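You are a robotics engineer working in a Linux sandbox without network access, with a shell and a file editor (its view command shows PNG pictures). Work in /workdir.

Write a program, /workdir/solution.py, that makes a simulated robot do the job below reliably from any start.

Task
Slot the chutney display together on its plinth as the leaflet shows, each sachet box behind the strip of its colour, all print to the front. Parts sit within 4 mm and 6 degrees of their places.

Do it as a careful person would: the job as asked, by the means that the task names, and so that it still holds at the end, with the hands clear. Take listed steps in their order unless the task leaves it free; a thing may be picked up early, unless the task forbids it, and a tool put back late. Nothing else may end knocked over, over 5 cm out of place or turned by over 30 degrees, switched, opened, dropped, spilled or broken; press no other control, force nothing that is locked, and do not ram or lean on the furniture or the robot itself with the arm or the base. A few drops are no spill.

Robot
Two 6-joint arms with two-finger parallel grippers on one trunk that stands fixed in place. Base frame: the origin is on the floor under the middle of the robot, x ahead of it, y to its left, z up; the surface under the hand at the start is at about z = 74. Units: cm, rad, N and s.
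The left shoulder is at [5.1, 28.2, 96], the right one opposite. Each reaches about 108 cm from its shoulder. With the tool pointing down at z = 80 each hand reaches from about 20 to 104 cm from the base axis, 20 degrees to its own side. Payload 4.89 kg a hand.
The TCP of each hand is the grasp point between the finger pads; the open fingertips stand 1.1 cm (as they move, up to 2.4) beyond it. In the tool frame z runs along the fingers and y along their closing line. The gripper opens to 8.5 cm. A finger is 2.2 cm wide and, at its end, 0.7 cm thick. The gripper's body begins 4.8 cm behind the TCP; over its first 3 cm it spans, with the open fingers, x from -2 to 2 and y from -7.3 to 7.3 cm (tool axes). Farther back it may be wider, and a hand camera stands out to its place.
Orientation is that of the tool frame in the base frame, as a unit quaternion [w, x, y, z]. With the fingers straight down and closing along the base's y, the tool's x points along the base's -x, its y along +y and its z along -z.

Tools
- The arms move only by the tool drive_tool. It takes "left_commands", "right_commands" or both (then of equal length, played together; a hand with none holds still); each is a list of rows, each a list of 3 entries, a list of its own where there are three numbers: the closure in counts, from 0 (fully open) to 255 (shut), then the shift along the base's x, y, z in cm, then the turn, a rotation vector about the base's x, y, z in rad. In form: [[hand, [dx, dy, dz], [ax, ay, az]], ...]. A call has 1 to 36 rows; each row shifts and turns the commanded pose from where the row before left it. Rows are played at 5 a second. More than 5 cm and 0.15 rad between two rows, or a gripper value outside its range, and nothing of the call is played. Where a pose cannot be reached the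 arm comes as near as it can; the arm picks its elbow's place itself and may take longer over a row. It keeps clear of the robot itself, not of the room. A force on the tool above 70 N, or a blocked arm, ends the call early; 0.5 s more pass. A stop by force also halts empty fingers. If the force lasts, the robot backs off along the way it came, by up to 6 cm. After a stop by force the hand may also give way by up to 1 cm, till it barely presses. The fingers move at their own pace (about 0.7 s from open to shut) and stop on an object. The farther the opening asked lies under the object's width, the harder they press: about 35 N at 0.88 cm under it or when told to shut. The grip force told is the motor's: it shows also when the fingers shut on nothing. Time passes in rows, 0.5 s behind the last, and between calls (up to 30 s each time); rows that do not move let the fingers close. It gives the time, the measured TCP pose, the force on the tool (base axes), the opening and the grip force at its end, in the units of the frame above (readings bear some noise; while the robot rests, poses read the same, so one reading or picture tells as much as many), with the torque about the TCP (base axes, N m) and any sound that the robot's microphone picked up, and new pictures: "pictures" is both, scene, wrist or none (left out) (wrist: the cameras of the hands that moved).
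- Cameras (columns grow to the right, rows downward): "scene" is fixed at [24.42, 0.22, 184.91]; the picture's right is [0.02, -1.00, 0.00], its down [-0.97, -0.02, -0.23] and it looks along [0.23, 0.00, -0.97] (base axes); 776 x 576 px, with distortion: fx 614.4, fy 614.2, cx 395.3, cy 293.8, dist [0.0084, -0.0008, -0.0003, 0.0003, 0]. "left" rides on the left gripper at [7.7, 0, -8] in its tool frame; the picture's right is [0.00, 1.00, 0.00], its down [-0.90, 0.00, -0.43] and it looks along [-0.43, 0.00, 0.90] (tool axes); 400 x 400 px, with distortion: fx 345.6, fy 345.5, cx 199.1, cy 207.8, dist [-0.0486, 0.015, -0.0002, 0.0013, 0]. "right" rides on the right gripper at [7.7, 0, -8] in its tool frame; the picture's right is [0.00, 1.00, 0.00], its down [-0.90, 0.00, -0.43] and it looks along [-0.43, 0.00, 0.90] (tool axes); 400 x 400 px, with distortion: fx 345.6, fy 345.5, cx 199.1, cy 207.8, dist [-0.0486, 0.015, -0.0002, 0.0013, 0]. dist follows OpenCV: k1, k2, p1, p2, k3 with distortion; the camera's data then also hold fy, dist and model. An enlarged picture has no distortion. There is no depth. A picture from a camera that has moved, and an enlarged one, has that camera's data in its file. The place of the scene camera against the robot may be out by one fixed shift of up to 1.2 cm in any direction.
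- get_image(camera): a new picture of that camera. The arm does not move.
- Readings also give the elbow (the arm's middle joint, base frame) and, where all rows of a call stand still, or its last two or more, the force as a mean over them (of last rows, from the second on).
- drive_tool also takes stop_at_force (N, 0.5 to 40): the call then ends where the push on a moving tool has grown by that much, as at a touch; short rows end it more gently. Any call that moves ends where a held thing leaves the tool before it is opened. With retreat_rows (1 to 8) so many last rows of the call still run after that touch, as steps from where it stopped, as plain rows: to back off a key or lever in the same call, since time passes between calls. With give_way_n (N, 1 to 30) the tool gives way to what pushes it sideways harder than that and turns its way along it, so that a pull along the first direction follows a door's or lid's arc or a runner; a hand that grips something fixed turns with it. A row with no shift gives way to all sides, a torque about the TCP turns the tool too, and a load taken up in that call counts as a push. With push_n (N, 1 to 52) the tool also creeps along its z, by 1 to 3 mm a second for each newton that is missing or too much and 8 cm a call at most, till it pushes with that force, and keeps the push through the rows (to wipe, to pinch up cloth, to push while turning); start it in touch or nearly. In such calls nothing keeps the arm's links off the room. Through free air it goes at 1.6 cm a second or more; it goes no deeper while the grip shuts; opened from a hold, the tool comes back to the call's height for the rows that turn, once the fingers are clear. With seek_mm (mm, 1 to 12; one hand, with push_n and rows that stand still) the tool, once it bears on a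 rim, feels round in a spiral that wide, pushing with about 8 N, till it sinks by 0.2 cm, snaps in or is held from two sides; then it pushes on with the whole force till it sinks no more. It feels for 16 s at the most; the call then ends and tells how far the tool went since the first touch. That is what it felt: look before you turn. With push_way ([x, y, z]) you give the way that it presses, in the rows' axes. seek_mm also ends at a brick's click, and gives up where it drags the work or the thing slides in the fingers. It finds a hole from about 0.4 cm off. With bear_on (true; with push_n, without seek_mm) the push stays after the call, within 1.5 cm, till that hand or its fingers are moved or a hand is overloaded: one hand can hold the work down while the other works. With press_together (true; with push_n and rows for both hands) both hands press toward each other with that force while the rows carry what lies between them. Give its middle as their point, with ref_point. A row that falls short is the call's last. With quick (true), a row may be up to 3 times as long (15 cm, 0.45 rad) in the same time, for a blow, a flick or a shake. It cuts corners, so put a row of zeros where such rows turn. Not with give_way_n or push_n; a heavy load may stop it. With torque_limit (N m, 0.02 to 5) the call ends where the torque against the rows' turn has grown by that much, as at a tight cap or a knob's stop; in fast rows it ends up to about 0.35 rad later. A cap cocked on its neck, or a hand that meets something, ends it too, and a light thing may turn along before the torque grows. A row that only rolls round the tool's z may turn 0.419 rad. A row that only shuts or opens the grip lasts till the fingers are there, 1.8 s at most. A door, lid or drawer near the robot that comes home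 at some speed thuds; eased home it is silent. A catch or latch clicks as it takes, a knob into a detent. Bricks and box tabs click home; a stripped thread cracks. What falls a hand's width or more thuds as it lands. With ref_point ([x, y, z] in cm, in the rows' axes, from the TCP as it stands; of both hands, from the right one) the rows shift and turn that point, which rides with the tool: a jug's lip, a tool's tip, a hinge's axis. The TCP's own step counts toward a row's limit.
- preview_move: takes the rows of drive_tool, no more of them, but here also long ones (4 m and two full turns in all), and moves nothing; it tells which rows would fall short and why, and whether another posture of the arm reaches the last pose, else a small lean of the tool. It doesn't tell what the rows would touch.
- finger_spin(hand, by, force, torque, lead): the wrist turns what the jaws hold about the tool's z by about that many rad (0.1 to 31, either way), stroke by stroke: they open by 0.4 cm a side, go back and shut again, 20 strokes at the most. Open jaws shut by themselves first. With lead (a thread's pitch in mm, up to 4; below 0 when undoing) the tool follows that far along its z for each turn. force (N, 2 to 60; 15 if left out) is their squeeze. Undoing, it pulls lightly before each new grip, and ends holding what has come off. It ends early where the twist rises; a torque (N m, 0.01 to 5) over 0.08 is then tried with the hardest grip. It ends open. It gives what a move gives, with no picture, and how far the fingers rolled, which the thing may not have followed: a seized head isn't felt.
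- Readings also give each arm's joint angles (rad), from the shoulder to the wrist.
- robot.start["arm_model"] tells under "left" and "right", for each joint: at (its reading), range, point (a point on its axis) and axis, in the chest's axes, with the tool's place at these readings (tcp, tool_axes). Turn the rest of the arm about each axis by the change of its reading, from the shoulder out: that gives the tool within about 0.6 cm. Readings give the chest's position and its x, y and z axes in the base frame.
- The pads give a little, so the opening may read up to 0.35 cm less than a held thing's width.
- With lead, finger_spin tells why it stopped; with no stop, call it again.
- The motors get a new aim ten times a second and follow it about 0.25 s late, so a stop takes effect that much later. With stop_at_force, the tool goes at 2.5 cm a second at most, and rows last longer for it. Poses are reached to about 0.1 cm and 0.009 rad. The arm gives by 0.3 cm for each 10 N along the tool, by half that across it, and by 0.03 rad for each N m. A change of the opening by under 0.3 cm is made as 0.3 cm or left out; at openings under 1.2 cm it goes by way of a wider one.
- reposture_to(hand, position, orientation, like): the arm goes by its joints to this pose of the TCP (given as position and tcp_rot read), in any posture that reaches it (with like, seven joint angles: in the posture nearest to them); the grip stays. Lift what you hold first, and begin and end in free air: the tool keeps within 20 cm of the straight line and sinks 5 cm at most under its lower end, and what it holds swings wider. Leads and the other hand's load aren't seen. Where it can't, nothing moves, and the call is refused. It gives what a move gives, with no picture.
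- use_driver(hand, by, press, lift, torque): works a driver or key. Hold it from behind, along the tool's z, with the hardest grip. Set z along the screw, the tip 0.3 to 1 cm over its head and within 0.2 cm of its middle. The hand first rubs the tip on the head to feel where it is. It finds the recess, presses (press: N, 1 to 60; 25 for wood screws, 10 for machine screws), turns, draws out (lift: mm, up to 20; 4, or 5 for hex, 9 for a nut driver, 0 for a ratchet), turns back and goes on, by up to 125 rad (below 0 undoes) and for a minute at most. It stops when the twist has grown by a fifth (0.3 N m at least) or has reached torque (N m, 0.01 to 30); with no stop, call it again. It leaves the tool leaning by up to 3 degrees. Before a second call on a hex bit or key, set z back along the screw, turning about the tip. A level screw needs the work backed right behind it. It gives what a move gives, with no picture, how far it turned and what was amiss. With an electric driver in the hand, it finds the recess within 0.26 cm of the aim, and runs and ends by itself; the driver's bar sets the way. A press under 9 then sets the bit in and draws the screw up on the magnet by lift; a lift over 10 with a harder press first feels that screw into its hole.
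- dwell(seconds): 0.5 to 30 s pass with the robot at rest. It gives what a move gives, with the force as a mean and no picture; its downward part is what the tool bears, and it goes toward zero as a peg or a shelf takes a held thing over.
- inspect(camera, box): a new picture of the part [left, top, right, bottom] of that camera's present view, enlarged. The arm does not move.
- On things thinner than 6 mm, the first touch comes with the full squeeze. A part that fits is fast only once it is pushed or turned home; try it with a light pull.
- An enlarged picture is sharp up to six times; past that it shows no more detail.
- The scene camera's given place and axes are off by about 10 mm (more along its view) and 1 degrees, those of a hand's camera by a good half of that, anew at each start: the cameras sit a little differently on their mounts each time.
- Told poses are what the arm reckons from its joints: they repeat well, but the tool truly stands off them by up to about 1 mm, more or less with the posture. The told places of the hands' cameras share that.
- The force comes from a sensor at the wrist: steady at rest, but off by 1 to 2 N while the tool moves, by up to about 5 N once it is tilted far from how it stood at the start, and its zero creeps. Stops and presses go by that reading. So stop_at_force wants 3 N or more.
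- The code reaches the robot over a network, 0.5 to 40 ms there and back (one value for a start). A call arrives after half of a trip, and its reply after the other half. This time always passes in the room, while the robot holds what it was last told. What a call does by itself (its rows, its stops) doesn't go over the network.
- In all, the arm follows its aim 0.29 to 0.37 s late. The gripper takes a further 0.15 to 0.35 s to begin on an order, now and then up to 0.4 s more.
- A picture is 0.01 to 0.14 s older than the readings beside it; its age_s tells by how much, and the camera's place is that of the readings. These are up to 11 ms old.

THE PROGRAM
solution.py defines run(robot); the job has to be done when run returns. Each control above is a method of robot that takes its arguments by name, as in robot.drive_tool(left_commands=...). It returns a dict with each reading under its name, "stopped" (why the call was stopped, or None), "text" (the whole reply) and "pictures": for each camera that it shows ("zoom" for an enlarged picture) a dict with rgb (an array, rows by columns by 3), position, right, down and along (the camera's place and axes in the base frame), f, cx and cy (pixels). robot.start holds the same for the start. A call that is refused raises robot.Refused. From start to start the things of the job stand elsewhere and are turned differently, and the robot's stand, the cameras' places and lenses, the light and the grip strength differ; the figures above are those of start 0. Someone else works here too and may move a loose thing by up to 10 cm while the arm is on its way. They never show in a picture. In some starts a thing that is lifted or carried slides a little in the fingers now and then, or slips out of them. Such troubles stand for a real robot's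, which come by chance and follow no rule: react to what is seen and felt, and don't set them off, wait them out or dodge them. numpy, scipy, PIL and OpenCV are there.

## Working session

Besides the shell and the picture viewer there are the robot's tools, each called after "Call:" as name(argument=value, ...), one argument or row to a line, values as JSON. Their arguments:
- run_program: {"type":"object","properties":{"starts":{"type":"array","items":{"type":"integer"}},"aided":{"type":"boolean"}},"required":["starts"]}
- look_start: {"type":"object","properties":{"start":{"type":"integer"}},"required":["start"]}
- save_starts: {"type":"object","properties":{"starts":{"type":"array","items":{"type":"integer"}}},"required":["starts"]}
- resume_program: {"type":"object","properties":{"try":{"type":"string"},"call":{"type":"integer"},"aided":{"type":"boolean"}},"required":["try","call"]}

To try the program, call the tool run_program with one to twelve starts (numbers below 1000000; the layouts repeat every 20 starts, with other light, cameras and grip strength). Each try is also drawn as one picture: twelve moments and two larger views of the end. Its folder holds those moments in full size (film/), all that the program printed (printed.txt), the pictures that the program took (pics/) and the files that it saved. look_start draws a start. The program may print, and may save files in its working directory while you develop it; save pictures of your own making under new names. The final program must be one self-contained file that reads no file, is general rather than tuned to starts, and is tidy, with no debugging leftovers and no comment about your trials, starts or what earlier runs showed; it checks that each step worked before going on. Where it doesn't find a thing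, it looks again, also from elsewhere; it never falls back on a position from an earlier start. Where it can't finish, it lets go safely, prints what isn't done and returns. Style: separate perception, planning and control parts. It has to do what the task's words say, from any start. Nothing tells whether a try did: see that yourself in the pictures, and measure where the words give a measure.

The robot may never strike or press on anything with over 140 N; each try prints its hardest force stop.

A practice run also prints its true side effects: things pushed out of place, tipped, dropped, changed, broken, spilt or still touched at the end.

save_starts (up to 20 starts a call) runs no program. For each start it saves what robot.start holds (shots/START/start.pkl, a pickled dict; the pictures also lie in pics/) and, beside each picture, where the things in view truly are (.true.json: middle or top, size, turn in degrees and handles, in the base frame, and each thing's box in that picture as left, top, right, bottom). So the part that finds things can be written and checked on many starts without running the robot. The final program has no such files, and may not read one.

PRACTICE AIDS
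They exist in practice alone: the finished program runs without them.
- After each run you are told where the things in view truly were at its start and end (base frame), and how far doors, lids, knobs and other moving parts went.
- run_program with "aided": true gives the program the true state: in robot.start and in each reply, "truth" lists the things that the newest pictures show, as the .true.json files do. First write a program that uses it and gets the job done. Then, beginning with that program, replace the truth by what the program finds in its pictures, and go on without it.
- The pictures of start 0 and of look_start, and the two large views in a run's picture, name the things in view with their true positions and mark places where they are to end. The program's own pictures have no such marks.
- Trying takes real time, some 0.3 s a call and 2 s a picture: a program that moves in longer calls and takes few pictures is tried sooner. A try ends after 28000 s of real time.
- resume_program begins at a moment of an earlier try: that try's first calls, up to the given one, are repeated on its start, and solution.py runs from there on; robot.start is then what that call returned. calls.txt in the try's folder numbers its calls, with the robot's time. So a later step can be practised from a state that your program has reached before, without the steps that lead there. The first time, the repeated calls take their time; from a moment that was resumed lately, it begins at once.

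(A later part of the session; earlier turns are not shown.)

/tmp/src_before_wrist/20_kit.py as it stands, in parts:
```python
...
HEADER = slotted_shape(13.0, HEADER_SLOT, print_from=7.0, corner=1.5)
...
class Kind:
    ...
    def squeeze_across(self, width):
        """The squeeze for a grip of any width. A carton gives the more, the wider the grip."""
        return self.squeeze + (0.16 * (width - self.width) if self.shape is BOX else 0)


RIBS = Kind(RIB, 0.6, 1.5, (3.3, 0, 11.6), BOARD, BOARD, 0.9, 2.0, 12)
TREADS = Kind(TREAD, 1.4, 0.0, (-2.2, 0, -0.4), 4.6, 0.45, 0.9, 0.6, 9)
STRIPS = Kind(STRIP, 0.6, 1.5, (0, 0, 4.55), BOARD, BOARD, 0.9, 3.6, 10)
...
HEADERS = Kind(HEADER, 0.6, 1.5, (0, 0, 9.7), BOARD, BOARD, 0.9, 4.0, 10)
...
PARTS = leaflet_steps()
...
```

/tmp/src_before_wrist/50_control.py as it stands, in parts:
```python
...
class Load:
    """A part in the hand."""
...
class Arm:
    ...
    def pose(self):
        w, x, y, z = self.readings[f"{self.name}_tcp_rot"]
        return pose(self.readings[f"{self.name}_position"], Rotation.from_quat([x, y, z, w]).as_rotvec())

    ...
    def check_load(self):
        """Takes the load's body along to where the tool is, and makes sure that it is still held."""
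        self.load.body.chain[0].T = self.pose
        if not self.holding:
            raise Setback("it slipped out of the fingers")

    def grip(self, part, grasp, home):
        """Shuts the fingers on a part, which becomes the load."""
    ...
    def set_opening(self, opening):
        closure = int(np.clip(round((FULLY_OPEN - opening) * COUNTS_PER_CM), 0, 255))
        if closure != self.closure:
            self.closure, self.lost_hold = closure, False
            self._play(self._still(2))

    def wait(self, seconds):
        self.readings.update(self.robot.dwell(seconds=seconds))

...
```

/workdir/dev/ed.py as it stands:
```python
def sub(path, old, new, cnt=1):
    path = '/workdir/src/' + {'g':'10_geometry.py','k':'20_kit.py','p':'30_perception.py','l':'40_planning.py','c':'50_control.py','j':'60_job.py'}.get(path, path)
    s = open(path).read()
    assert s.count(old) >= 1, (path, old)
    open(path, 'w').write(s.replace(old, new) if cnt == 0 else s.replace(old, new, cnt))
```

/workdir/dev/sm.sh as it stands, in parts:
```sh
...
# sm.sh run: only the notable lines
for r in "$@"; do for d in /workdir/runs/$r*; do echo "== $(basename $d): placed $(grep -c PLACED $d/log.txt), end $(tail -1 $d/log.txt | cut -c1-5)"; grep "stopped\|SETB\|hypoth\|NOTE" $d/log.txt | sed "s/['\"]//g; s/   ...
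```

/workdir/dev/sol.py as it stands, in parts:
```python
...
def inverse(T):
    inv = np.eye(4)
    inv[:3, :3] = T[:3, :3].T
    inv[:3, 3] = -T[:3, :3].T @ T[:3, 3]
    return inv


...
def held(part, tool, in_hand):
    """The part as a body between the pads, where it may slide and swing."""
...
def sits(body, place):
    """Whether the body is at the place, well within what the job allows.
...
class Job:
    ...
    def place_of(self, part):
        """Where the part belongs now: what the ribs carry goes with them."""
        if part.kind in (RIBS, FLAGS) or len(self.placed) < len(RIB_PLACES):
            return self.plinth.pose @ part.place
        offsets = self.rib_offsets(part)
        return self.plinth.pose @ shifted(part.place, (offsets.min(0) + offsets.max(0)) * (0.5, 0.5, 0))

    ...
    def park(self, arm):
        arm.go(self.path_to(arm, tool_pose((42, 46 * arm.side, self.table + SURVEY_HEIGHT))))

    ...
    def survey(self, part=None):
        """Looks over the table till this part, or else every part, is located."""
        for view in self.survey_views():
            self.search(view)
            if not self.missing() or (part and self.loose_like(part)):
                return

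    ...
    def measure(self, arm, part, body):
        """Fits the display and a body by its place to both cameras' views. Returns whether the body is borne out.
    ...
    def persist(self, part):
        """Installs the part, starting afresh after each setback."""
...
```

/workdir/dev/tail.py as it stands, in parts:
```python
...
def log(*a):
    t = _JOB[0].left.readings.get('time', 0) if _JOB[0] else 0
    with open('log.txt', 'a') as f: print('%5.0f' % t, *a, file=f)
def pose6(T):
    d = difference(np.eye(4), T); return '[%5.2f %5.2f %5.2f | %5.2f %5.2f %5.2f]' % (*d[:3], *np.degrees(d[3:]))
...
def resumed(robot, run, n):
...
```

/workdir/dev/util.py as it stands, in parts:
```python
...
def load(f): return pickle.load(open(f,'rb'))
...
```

View /tmp/a.png

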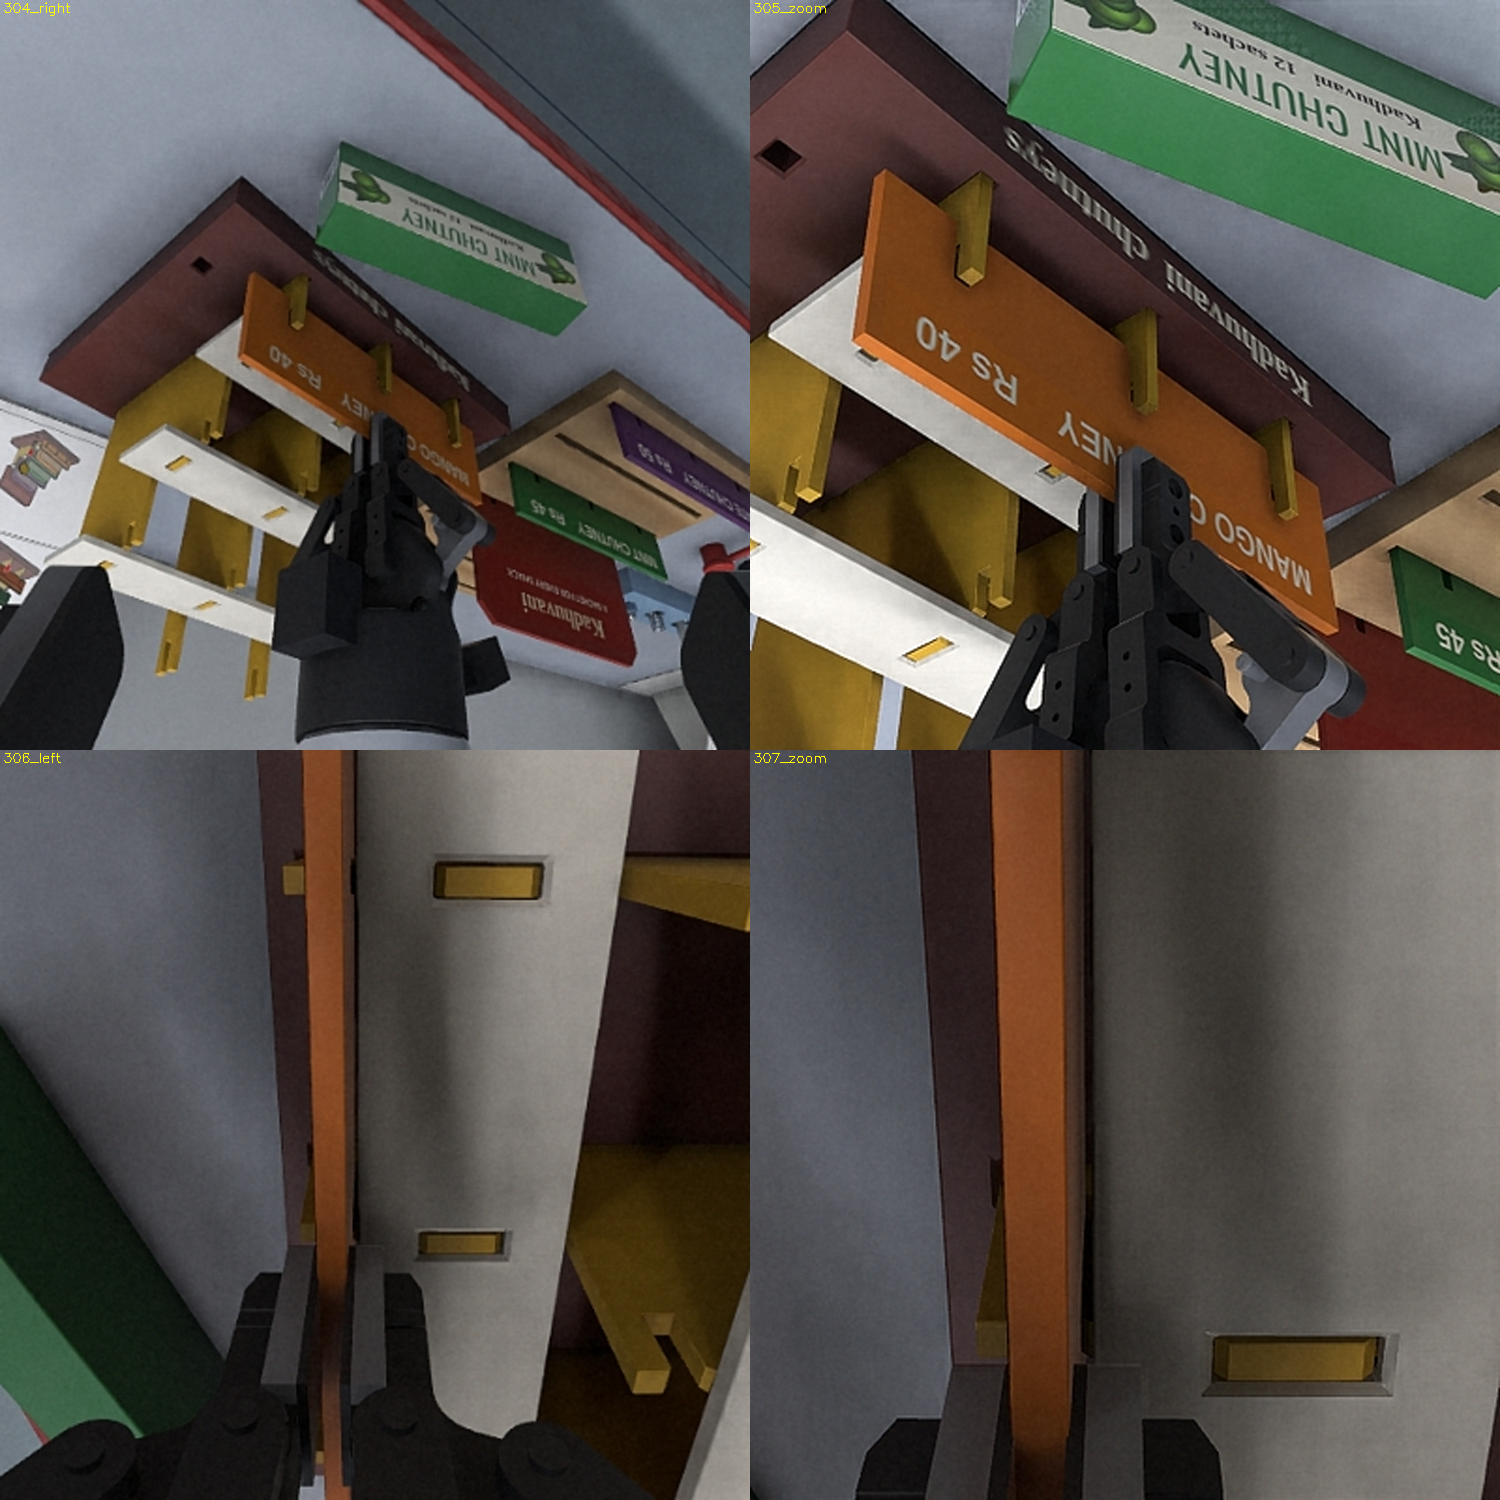

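```bash
cd /workdir && for r in 042_start31 042_start33 042_start34 047_start31 048_start4 049_start5 049_start7 052_start10 056_start1 056_start8; do echo "== $r"; grep "line up\|lowered\|feel\|NOTE again\|seated?\|stopped" runs/$r/log.txt | grep -B4 -A3 "NOTE again" | sed 's/  */ /g; s/the force on the tool changed by as much as was asked//; s/stopped in row//' | cut -c1-190; done; grep -n "DRIVE_STEP =" -B1 -A16 src/40_planning.py src/10_geometry.py | head -40; cat > solution.py <<'E'
def run(robot):
    r = robot.drive_tool(left_commands=[[213, [0, 0, 0], [0, 0, 0]]] * 2)
    print(r["left_position"], r["left_contact_force"], r["left_width"])
    r = robot.dwell(seconds=0.5)
    print(r["left_position"], r["left_contact_force"], r["left_width"])
E
```

```text
== 042_start31
 932 line up flag [ 0.10 -0.10 0.07 | -0.11 -0.11 0.24] ribs 
 939 right stopped:  12 (right hand): the force on the tool changed by as mu [58.82, -3.61, 92.9] [-0.6, -0.1, 2.4] 1.08
 939 lowered flag 0.47 [-0.6, -0.1, 2.4] [-0.02, -0.09, 0.0]
 956 feel [ 0.02 -0.28 -0.12]
 956 NOTE again
 958 line up flag [ 0.06 -0.01 -0.53 | -0.15 0.85 0.41] ribs 
 961 line up flag [ 0.11 -0.07 -0.03 | -0.32 -0.29 -0.15] ribs 
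 966 right stopped:  6 (right hand): the force on the tool changed by as muc [58.89, -3.51, 94.53] [-0.3, 0.4, 0.9] 1.08
== 042_start33
 429 seated? [ 0.07 -0.03 -0.03 | 0.16 0.06 -0.10]
 504 line up green strip [ 0.01 0.19 -0.07 | 0.74 -0.08 0.06] ribs [-0.01 -0.02 -0. ]
 511 left stopped:  15 (left hand): the force on the tool changed by as muc [53.07, -0.46, 89.68] [0.6, 0.5, 1.4] 0.48
 511 lowered green strip 1.37 [0.6, 0.5, 1.4] [-0.08, 0.1, 0.0]
 511 NOTE again
 514 line up green strip [ 0.05 -0.11 -0.04 | 0.66 0.25 0.10] ribs [0.02 0.02 0.02]
 522 lowered green strip 0.01 [0.8, 0.5, 4.0] [-0.02, 0.12, -0.01]
 522 seated? [-0.07 0.00 -0.07 | 0.09 -0.00 0.01]
== 042_start34
 711 left stopped:  6 (left hand): the force on the tool changed by as much [74.35, 8.82, 105.31] [-0.2, -0.1, 0.0] 0.48
 711 lowered header 4.00 [-0.2, -0.1, 0.0] [-0.01, -0.04, -0.01]
 730 left stopped:  2 (left hand): it sank and bears again, or is held from [74.63, 8.77, 103.26] [-0.5, 0.2, 1.4] 0.52
 730 feel [ 0.28 -0.05 -2.05]
 730 NOTE again
 732 line up header [ 0.09 0.11 0.06 | -0.65 0.15 -0.27] ribs [-0.06 -0.03 0.01]
 740 lowered header -0.03 [-0.5, 0.1, 2.8] [0.07, -0.06, 0.01]
 740 seated? [-0.08 0.07 -0.04 | 0.04 0.13 -0.03]
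== 047_start31
 937 right stopped:  4 (right hand): the force on the tool changed by as muc [58.75, -3.63, 94.71] [0.1, 0.3, 1.9] 1.08
 937 lowered flag 2.25 [0.1, 0.3, 1.9] [-0.07, -0.05, 0.0]
 941 right stopped:  2 (right hand): it sank and bears again, or is held fro [58.76, -3.69, 92.87] [-0.5, 0.3, 1.3] 1.08
 941 feel [ 0.01 -0.06 -1.84]
 941 NOTE again
 946 line up flag [ 0.04 -0.00 -0.33 | 0.15 0.04 0.01] ribs 
 953 lowered flag 0.16 [-0.3, 0.1, 5.7] [-0.07, 0.03, -0.01]
 953 seated? [ 0.10 0.02 0.13 | 0.08 -0.30 -0.07]
== 048_start4
 364 lowered middle tread -0.01 [-1.3, -0.5, 4.5] [-0.02, 0.0, -0.07]
 364 seated? [-0.04 -0.02 -0.02 | -0.47 0.04 0.24]
 408 line up top tread [ 0.29 0.04 -0.05 | 0.76 -0.32 -0.34] ribs [-0.09 0.07 0.08]
 413 lowered top tread 0.37 [-2.2, -0.5, 8.5] [0.05, -0.08, 0.0]
 413 NOTE again
 415 line up top tread [-0.09 0.66 -0.46 | -0.33 -0.36 0.25] ribs [-0.04 0.05 0.11]
 417 line up top tread [ 0.07 0.02 -0.06 | 0.22 0.45 0.33] ribs [-0.03 0.07 0.09]
 423 lowered top tread -0.05 [-0.5, -0.4, 1.2] [0.11, -0.08, 0.01]
== 049_start5
 782 line up orange box [ 0.25 0.13 -0.54 | 0.65 0.05 -0.06] ribs [-0.02 -0.01 -0. ]
 784 line up orange box [ 0.02 -0.04 -0.02 | -0.25 -0.19 -0.04] ribs [-0.04 -0.02 0.02]
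 791 right stopped:  11 (right hand): the force on the tool changed by as mu [55.56, -6.4, 88.21] [0.3, -0.8, 0.9] 2.64
 791 lowered orange box 0.76 [0.3, -0.8, 0.9] [0.13, 0.07, 0.01]
 791 NOTE again
 793 line up orange box [ 0.12 0.08 -0.79 | 0.29 -0.38 -0.05] ribs [-0.03 -0.01 0.03]
 796 line up orange box [-0.04 0.02 0.06 | -0.24 -0.21 -0.21] ribs [-0.04 -0.02 0.01]
 803 right stopped:  14 (right hand): the force on the tool changed by as mu [55.54, -6.47, 88.22] [0.7, -1.1, 0.9] 2.64
== 049_start7
 496 seated? [ 0.05 0.01 0.01 | 0.50 0.15 0.14]
 571 line up green strip [-0.07 0.15 0.01 | 0.54 0.10 0.05] ribs [-0.01 -0.01 -0.02]
 579 left stopped:  19 (left hand): the force on the tool changed by as muc [57.24, 13.73, 88.41] [0.8, -0.7, 0.9] 0.49
 579 lowered green strip 0.37 [0.8, -0.7, 0.9] [0.16, 0.06, -0.01]
 579 NOTE again
 582 line up green strip [-0.07 0.04 -0.39 | 0.59 -0.09 0.17] ribs [-0.01 -0. -0.02]
 590 lowered green strip -0.00 [0.2, -0.8, 4.0] [0.2, 0.11, 0.01]
 590 seated? [-0.01 -0.05 -0.02 | -0.29 -0.03 -0.03]
== 052_start10
 606 line up orange strip [ 0.25 -0.48 -0.79 | -2.90 0.75 0.82] ribs [-0.02 0. -0.02]
 608 line up orange strip [ 0.01 -0.03 0.10 | 0.07 -0.00 -0.23] ribs [-0.02 -0.01 -0.01]
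 615 left stopped:  16 (left hand): the force on the tool changed by as muc [51.55, 6.72, 85.89] [0.4, 0.0, 1.3] 0.53
 615 lowered orange strip 1.36 [0.4, 0.0, 1.3] [0.08, 0.1, -0.01]
 615 NOTE again
 618 line up orange strip [ 0.05 0.06 -0.10 | 0.46 0.03 -0.24] ribs [ 0.02 -0. -0. ]
 626 lowered orange strip -0.01 [-0.1, 0.2, 4.0] [0.12, 0.1, 0.01]
 626 seated? [ 0.03 0.02 0.01 | 0.23 0.02 -0.30]
== 056_start1
 698 line up purple strip [-0.05 0.17 -0.71 | 1.01 0.10 -0.16] ribs [-0.08 -0.06 -0.02]
 701 line up purple strip [-0.04 0.06 -0.08 | 0.14 -0.17 -0.22] ribs [-0.07 -0.05 -0.01]
 708 left stopped:  15 (left hand): the force on the tool changed by as muc [61.57, -7.12, 94.71] [1.5, -1.1, 1.4] 0.48
 708 lowered purple strip 1.34 [1.5, -1.1, 1.4] [0.21, 0.23, 0.03]
 708 NOTE again
 711 line up purple strip [-0.09 -0.12 0.03 | 0.02 0.08 -0.11] ribs [-0.02 -0.02 0.01]
 719 lowered purple strip -0.02 [0.8, -0.4, 3.1] [0.11, 0.23, 0.06]
 719 seated? [ 0.00 0.04 -0.04 | -0.15 0.09 -0.02]
== 056_start8
 432 seated? [-0.05 -0.01 0.01 | 0.32 -0.10 -0.03]
 469 line up top tread [-0.08 -0.08 0.13 | -0.76 0.14 0.03] ribs [-0.04 0. 0.08]
 475 lowered top tread 0.18 [0.2, -0.5, 7.8] [-0.1, 0.32, 0.01]
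 475 seated? [ 0.06 0.08 0.21 | -0.47 -1.51 -0.13]
 475 NOTE again
 477 line up top tread [ 0.05 0.66 -0.35 | -0.62 -1.32 -0.15] ribs [-0.03 0.05 0.04]
 479 line up top tread [ 0.01 -0.02 0.01 | 0.26 0.38 -0.02] ribs [-0.05 0.02 0.04]
 484 lowered top tread 0.04 [1.2, -0.6, 1.9] [-0.12, 0.13, 0.04]
src/40_planning.py-17-MOST_HEADING, MOST_TILT = np.radians(160), np.radians(56)
src/40_planning.py:18:DRIVE_STEP = np.array([0.1, 0.1, 0.1, np.radians(0.5)])  # of x, y, z and heading
src/40_planning.py-19-
src/40_planning.py-20-
src/40_planning.py-21-def finger_reach(opening):
src/40_planning.py-22-    """How far the fingertips stand beyond the TCP."""
src/40_planning.py-23-    return np.interp(opening, (3.5, 4.6, 5.8, FULLY_OPEN), (2.4, 2.25, 2.0, 1.2))
src/40_planning.py-24-
src/40_planning.py-25-
src/40_planning.py-26-@functools.lru_cache(maxsize=None)
src/40_planning.py-27-def gripper_shape(opening):
src/40_planning.py-28-    """The gripper in the tool frame."""
src/40_planning.py-29-    pad, tip = opening / 2, finger_reach(opening)
src/40_planning.py-30-    knuckle, level = min(6.4 + 0.3 * pad, 7.2), -6.0 - 0.6 * pad
src/40_planning.py-31-    finger = np.array([(pad, tip), (pad + 0.65, tip), (pad + 0.7, tip - 0.55), (pad + 1.3, tip - 0.7),
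src/40_planning.py-32-                       (pad + 1.3, tip - 3.6), (pad, tip - 3.6)])
src/40_planning.py-33-    link = np.array([(pad, tip - 3.6), (pad + 1.3, tip - 3.6), (pad + 3.0, tip - 4.3), (knuckle, level),
src/40_planning.py-34-                     (knuckle, level - 0.8), (3.5, -9.5), (0.4, -8.0)])
```

Call:
resume_program(
  try="runs/063_start50",
  call=265,
)

```text
start 50: the program ran to its end; ended at 387 s after 2 calls; force stops 0; side effects: none; picture: runs/065_start50/film.png
truly, at the start (base frame, cm): display plinth middle [59.7, 2.7, 75.2], turned -101.0 degrees; stepped rib middle [65.4, 32.1, 84.0], turned -91.0 degrees; stepped rib middle [70.4, 32.0, 84.0], turned -91.0 degrees; stepped rib middle [75.4, 32.0, 84.0], turned -91.0 degrees; display tread middle [40.3, -32.6, 75.6], turned -86.0 degrees; orange front strip middle [50.4, 32.3, 77.6], turned -91.0 degrees; mango sachet box middle [68.0, -27.3, 76.8], turned -89.0 degrees; display tread middle [48.5, -32.0, 75.6], turned -86.0 degrees; green front strip middle [55.4, 32.2, 77.6], turned -91.0 degrees; mint sachet box middle [41.4, 2.2, 76.8], turned -78.0 degrees; display tread middle [56.8, -31.4, 75.6], turned -86.0 degrees; purple front strip middle [45.4, 32.3, 77.6], turned -91.0 degrees; date sachet box middle [72.5, -27.0, 76.8], turned -90.0 degrees; red header board middle [60.4, 32.1, 81.1], turned -91.0 degrees; star flag middle [68.1, -40.5, 85.2], turned -103.0 degrees; tread rest middle [48.5, -32.0, 74.7], turned -86.0 degrees
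truly, at the end (base frame, cm): display plinth middle [59.7, 2.7, 75.2], turned -101.0 degrees; stepped rib middle [61.2, 10.0, 84.0], turned -11.0 degrees; stepped rib middle [59.7, 2.7, 83.9], turned -11.0 degrees; stepped rib middle [58.3, -4.7, 83.9], turned -11.0 degrees; display tread middle [53.6, 3.8, 80.7], turned -101.0 degrees; orange front strip middle [50.9, 4.4, 79.8], turned -101.0 degrees; mango sachet box middle [68.0, -27.3, 76.8], turned -89.0 degrees; display tread middle [59.4, 2.7, 85.2], turned -101.0 degrees; green front strip middle [55.4, 32.2, 77.6], turned -91.0 degrees; mint sachet box middle [41.4, 2.2, 76.8], turned -78.0 degrees; display tread middle [65.3, 1.6, 89.7], turned -101.0 degrees; purple front strip middle [45.4, 32.3, 77.6], turned -91.0 degrees; date sachet box middle [72.5, -27.0, 76.8], turned -90.0 degrees; red header board middle [60.4, 32.1, 81.1], turned -91.0 degrees; star flag middle [68.1, -40.5, 85.2], turned -103.0 degrees; board stand middle [60.4, 32.1, 75.0], turned -91.0 degrees
[50.97, 4.31, 84.78] [0.5, 0.1, -0.1] 1.41
[50.97, 4.3, 84.78] [0.5, 0.4, -0.1] 1.41
```

```bash
cd /workdir && cat > /tmp/e.py <<'E'
import sys; sys.path.insert(0,'/workdir/dev')
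from ed import sub
sub('k','''BOARDS = (RIBS, STRIPS, HEADERS)  # they come upright in the stand
''','''BOARDS = (RIBS, STRIPS, HEADERS)          # they come upright in the stand
CROSSPIECES = (TREADS, STRIPS, HEADERS)  # they interlock with the ribs
''')
sub('j','''    **dict.fromkeys((TREADS, STRIPS, HEADERS), (0.15''','''    **dict.fromkeys(CROSSPIECES, (0.15''')
sub('c','''    def grip(self, part, grasp, home):
        """Shuts the fingers on a part, which becomes the load."""
        self.set_opening(grasp.width - part.kind.squeeze_across(grasp.width))
        body = held(part, self.pose, inverse(grasp.grip))
        self.load = Load(part, body, grasp, body.pose, home)
        if not self.holding:
            self.wait(2)
''','''    def grip(self, part, grasp, home):
        """Shuts the fingers on a part, which becomes the load."""
        body = held(part, self.pose, inverse(grasp.grip))
        self.load = Load(part, body, grasp, body.pose, home)
        self.squeeze()

    def squeeze(self):
        width = self.load.grasp.width
        self.set_opening(width - self.load.part.kind.squeeze_across(width))
        if not self.holding:
            self.wait(2)
''')
sub('j','''                if sits(body, self.place_of(part)):
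                    return
            log("NOTE again")  #DEV
''','''                if sits(body, self.place_of(part)):
                    return
            engaged = arm.pose[2, 3] < way[-1][2, 3] + 0.8 * kind.entry
            if kind in CROSSPIECES and engaged and self.ease(arm):
                return
            log("NOTE again")  #DEV
''')
sub('j','''    def standing(self, part):
''','''    def ease(self, arm):
        """Loosens the fingers round a load that has caught on the ribs, as it would drag these along if lifted so.

        Returns whether it has then dropped into its place. If not, it is gripped again.
        """
        part = arm.load.part
        arm.set_opening(arm.load.grasp.width + part.kind.slack)
        arm.wait(0.5)
        body = self.standing(part)
        if self.measure(arm, part, body) and sits(body, self.place_of(part)):
            log("EASED in", pose6(inverse(self.place_of(part)) @ body.pose))  #DEV
            return True
        log("EASED not in", pose6(inverse(self.place_of(part)) @ body.pose))  #DEV
        arm.squeeze()
        arm.check_load()
        return False

    def standing(self, part):
''')
E
python3 /tmp/e.py; sed -n '/def grip(self/,/def release/p' src/50_control.py; grep -n "^BOARDS\|^CROSS" src/20_kit.py; grep -n "^HOVER" src/*.py
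cat > dev/exp_bind.py <<'E'
def experiment(robot):
    global NUDGES
    job = resumed(robot, '061_start41', 199)
    usual = NUDGES
    offs = {'lowest tread': (0.22, 0), 'middle tread': (0, 0.2), 'top tread': (-0.2, 0), 'orange strip': (0.24, 0), 'green strip': (0, -0.3), 'purple strip': (-0.28, 0.1), 'header': (0.3, 0.1)}
    job.loose = [b for b in job.loose if b.shape is not HEADER]; job.survey()
    try:
        for part in PARTS[:-1]:
            NUDGES = ((offs[part.name],) if part.name in offs else ()) + usual
            job.persist(part)
        print('done')
    except Setback as s: print('Stopped', s)
    for arm in (job.left, job.right): job.park(arm)
E
./build.sh dev dev/exp_bind.py
```

```text
    def grip(self, part, grasp, home):
        """Shuts the fingers on a part, which becomes the load."""
        body = held(part, self.pose, inverse(grasp.grip))
        self.load = Load(part, body, grasp, body.pose, home)
        self.squeeze()

    def squeeze(self):
        width = self.load.grasp.width
        self.set_opening(width - self.load.part.kind.squeeze_across(width))
        if not self.holding:
            self.wait(2)
        log("gripped", self.width, self.readings[f"{self.name}_grip_force"], self.force)  #DEV

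    def release(self, farther=3.0):
130:BOARDS = (RIBS, STRIPS, HEADERS)          # they come upright in the stand
131:CROSSPIECES = (TREADS, STRIPS, HEADERS)  # they interlock with the ribs
src/40_planning.py:15:HOVER = 1.5  # a part is lined up this far over where it first touches the display
```

Call:
resume_program(
  try="runs/061_start41",
  call=199,
)

```text
start 41: the program ran to its end; ended at 826 s after 384 calls; force stops 0; side effects: none; picture: runs/066_start41/film.png
truly, at the start (base frame, cm): display plinth middle [58.7, -7.1, 75.2], turned -89.0 degrees; stepped rib middle [61.6, 29.6, 84.0], turned -85.0 degrees; stepped rib middle [66.6, 30.0, 84.0], turned -85.0 degrees; stepped rib middle [71.6, 30.4, 84.0], turned -85.0 degrees; display tread middle [42.5, -34.8, 75.6], turned -86.0 degrees; orange front strip middle [46.7, 28.2, 77.6], turned -85.0 degrees; mango sachet box middle [66.6, -31.5, 76.8], turned -97.0 degrees; display tread middle [50.8, -34.2, 75.6], turned -86.0 degrees; green front strip middle [51.7, 28.7, 77.6], turned -85.0 degrees; mint sachet box middle [40.8, 6.9, 76.8], turned -85.0 degrees; display tread middle [59.0, -33.7, 75.6], turned -86.0 degrees; purple front strip middle [41.7, 27.8, 77.6], turned -85.0 degrees; date sachet box middle [72.5, -32.0, 76.8], turned -90.0 degrees; red header board middle [56.7, 29.1, 81.1], turned -85.0 degrees; star flag middle [69.6, -44.5, 85.2], turned -88.0 degrees; tread rest middle [50.8, -34.2, 74.7], turned -86.0 degrees
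truly, at the end (base frame, cm): display plinth middle [62.7, -0.4, 75.2], turned -89.0 degrees; stepped rib middle [62.7, 7.1, 83.9], turned 1.0 degrees; stepped rib middle [62.8, -0.4, 83.9], turned 1.0 degrees; stepped rib middle [62.8, -7.9, 83.9], turned 1.0 degrees; display tread middle [56.5, -0.5, 80.6], turned -89.0 degrees; orange front strip middle [53.8, -0.5, 79.8], turned -89.0 degrees; mango sachet box middle [56.4, -0.4, 83.7], turned -89.0 degrees; display tread middle [62.5, -0.4, 85.1], turned -89.0 degrees; green front strip middle [59.8, -0.4, 84.3], turned -89.0 degrees; mint sachet box middle [62.3, -0.3, 88.2], turned -89.0 degrees; display tread middle [68.5, -0.3, 89.6], turned -89.0 degrees; purple front strip middle [65.8, -0.3, 88.8], turned -89.0 degrees; date sachet box middle [68.4, -0.3, 92.7], turned -89.0 degrees; red header board middle [71.7, -0.3, 95.9], turned -89.0 degrees; star flag middle [69.6, -44.5, 85.2], turned -88.0 degrees; coriander sauce bottle middle [51.2, -59.2, 84.2], turned -55.0 degrees
done
```

```bash
cd /workdir && r=$(ls -d runs/*_start41 | tail -1); grep "lowered\|feel\|NOTE\|EASED\|PLACED\|SETB\|gripped.*xx" $r/log.txt | sed 's/  */ /g' | cut -c1-150
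```

```text
 300 lowered lowest tread 0.48 [0.9, 0.8, -0.3] [-0.12, 0.11, 0.02]
 300 NOTE again
 309 lowered lowest tread 0.22 [-0.3, 1.0, 3.4] [-0.21, 0.21, -0.01]
 314 PLACED lowest tread True [-0.05 0.02 0.01 | -0.99 0.11 0.18]
 352 lowered middle tread 0.25 [0.9, 0.4, -0.1] [-0.05, 0.17, 0.02]
 356 PLACED middle tread True [ 0.02 0.04 -0.02 | -0.78 0.11 0.17]
 394 lowered top tread 0.04 [0.9, -0.2, 3.1] [0.16, 0.19, -0.04]
 399 PLACED top tread True [-0.14 0.01 -0.04 | -0.79 0.14 0.03]
 434 lowered orange strip 2.20 [1.1, 0.5, 1.0] [-0.05, 0.07, 0.0]
 436 EASED not in [ 0.30 0.01 2.17 | 0.28 0.03 -0.36]
 438 NOTE again
 448 lowered orange strip -0.00 [0.4, 0.9, 3.3] [-0.08, 0.09, 0.01]
 453 PLACED orange strip True [ 0.03 0.03 -0.01 | 0.36 0.06 0.02]
 527 lowered green strip 1.41 [0.6, 0.3, 1.1] [-0.03, 0.09, 0.01]
 530 EASED not in [-0.00 -0.57 1.39 | -6.10 0.13 0.18]
 532 NOTE again
 543 lowered green strip -0.00 [0.5, -0.3, 4.2] [0.1, 0.21, -0.01]
 547 PLACED green strip True [-0.05 0.08 -0.02 | 0.48 0.07 -0.03]
 586 lowered purple strip 2.18 [0.7, 0.1, 1.4] [0.06, 0.1, 0.0]
 588 EASED not in [-0.28 0.05 2.19 | 0.50 0.01 -0.07]
 590 NOTE again
 600 lowered purple strip 0.01 [0.2, -0.2, 5.0] [0.15, 0.15, 0.01]
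 606 PLACED purple strip True [-0.01 0.05 -0.02 | 0.49 0.10 0.08]
 645 lowered orange box 0.02 [-0.3, 0.3, -1.9] [-0.07, -0.05, 0.03]
 650 PLACED orange box True [-0.03 -0.15 0.01 | -0.65 0.05 0.01]
 692 lowered green box 0.01 [0.4, 0.3, 0.6] [-0.02, 0.13, 0.03]
 696 PLACED green box True [-0.05 -0.14 -0.01 | -0.13 0.05 0.14]
 734 lowered purple box 0.10 [0.7, 0.0, -0.3] [0.02, 0.14, 0.01]
 739 PLACED purple box True [-0.01 -0.11 0.07 | -0.22 0.18 0.24]
 780 lowered header 1.92 [1.0, 0.6, 1.2] [-0.04, 0.06, 0.0]
 797 feel [ 0.04 -0.15 0. ]
 800 EASED not in [ 0.18 0.13 1.93 | 0.13 0.11 0.08]
 802 NOTE again
 813 lowered header 0.02 [0.5, 0.3, 0.7] [0.01, 0.01, 0.0]
 818 PLACED header True [-0.08 0.01 -0.11 | 0.03 0.02 0.01]
```

```bash
cd /workdir && sed -n 120,140p src/20_kit.py && cat build.sh && wc -l src/*.py
```

```text
        """The squeeze for a grip of any width. A carton gives the more, the wider the grip."""
        return self.squeeze + (0.16 * (width - self.width) if self.shape is BOX else 0)


RIBS = Kind(RIB, 0.6, 1.5, (3.3, 0, 11.6), BOARD, BOARD, 0.9, 2.0, 12)
TREADS = Kind(TREAD, 1.4, 0.0, (-2.2, 0, -0.4), 4.6, 0.45, 0.9, 0.6, 9)
STRIPS = Kind(STRIP, 0.6, 1.5, (0, 0, 4.55), BOARD, BOARD, 0.9, 3.6, 10)
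BOXES = Kind(BOX, 0.0, 0.1, (0, 0, 3.9), 2.8, 0.35, 0.4, 2.3, 5)
HEADERS = Kind(HEADER, 0.6, 1.5, (0, 0, 9.7), BOARD, BOARD, 0.9, 4.0, 10)
FLAGS = Kind(FLAG, 0.55, 2.5, (0, -0.15, 15.8), 1.1, 0.9, 2.2, 2.0, 8)
BOARDS = (RIBS, STRIPS, HEADERS)          # they come upright in the stand
CROSSPIECES = (TREADS, STRIPS, HEADERS)  # they interlock with the ribs


@dataclass(frozen=True, eq=False)
class Part:
    name: str
    kind: Kind
    colour: str
    place: np.ndarray  # in the plinth's frame

#!/bin/bash
# build.sh dev  -> solution.py with logging;  build.sh final -> clean solution.py;  always dev/sol.py (clean)
cd /workdir; cat src/[0-9]*.py | grep -v '#DEV$' > dev/sol.py
if [ "$1" = dev ]; then cat src/[0-9]*.py dev/snap.py dev/tail.py $2 > solution.py; fi
if [ "$1" = final ]; then cp dev/sol.py solution.py; fi
python3 -m py_compile dev/sol.py solution.py
    20 src/00_head.py
   204 src/10_geometry.py
   162 src/20_kit.py
   596 src/30_perception.py
   190 src/35_fallen.py
   210 src/40_planning.py
   334 src/45_grasps.py
   187 src/50_control.py
   865 src/60_job.py
  2768 total
```

```bash
cd /workdir && sed -i 's/^BOARDS = (RIBS, STRIPS, HEADERS)          # they/BOARDS = (RIBS, STRIPS, HEADERS)         # they/' src/20_kit.py && sed -n 130,131p src/20_kit.py && ./build.sh final && awk 'length>120' solution.py | wc -l && grep -n -i -E 'DEV|truth|debug|todo|start [0-9]|open\(|pickle|imwrite' solution.py; wc -l solution.py; cp solution.py dev/final_v3.py; python3 -m pyflakes solution.py 2>&1 | head
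```

```text
BOARDS = (RIBS, STRIPS, HEADERS)         # they come upright in the stand
CROSSPIECES = (TREADS, STRIPS, HEADERS)  # they interlock with the ribs
0
2712 solution.py
python3.13: No module named pyflakes
```

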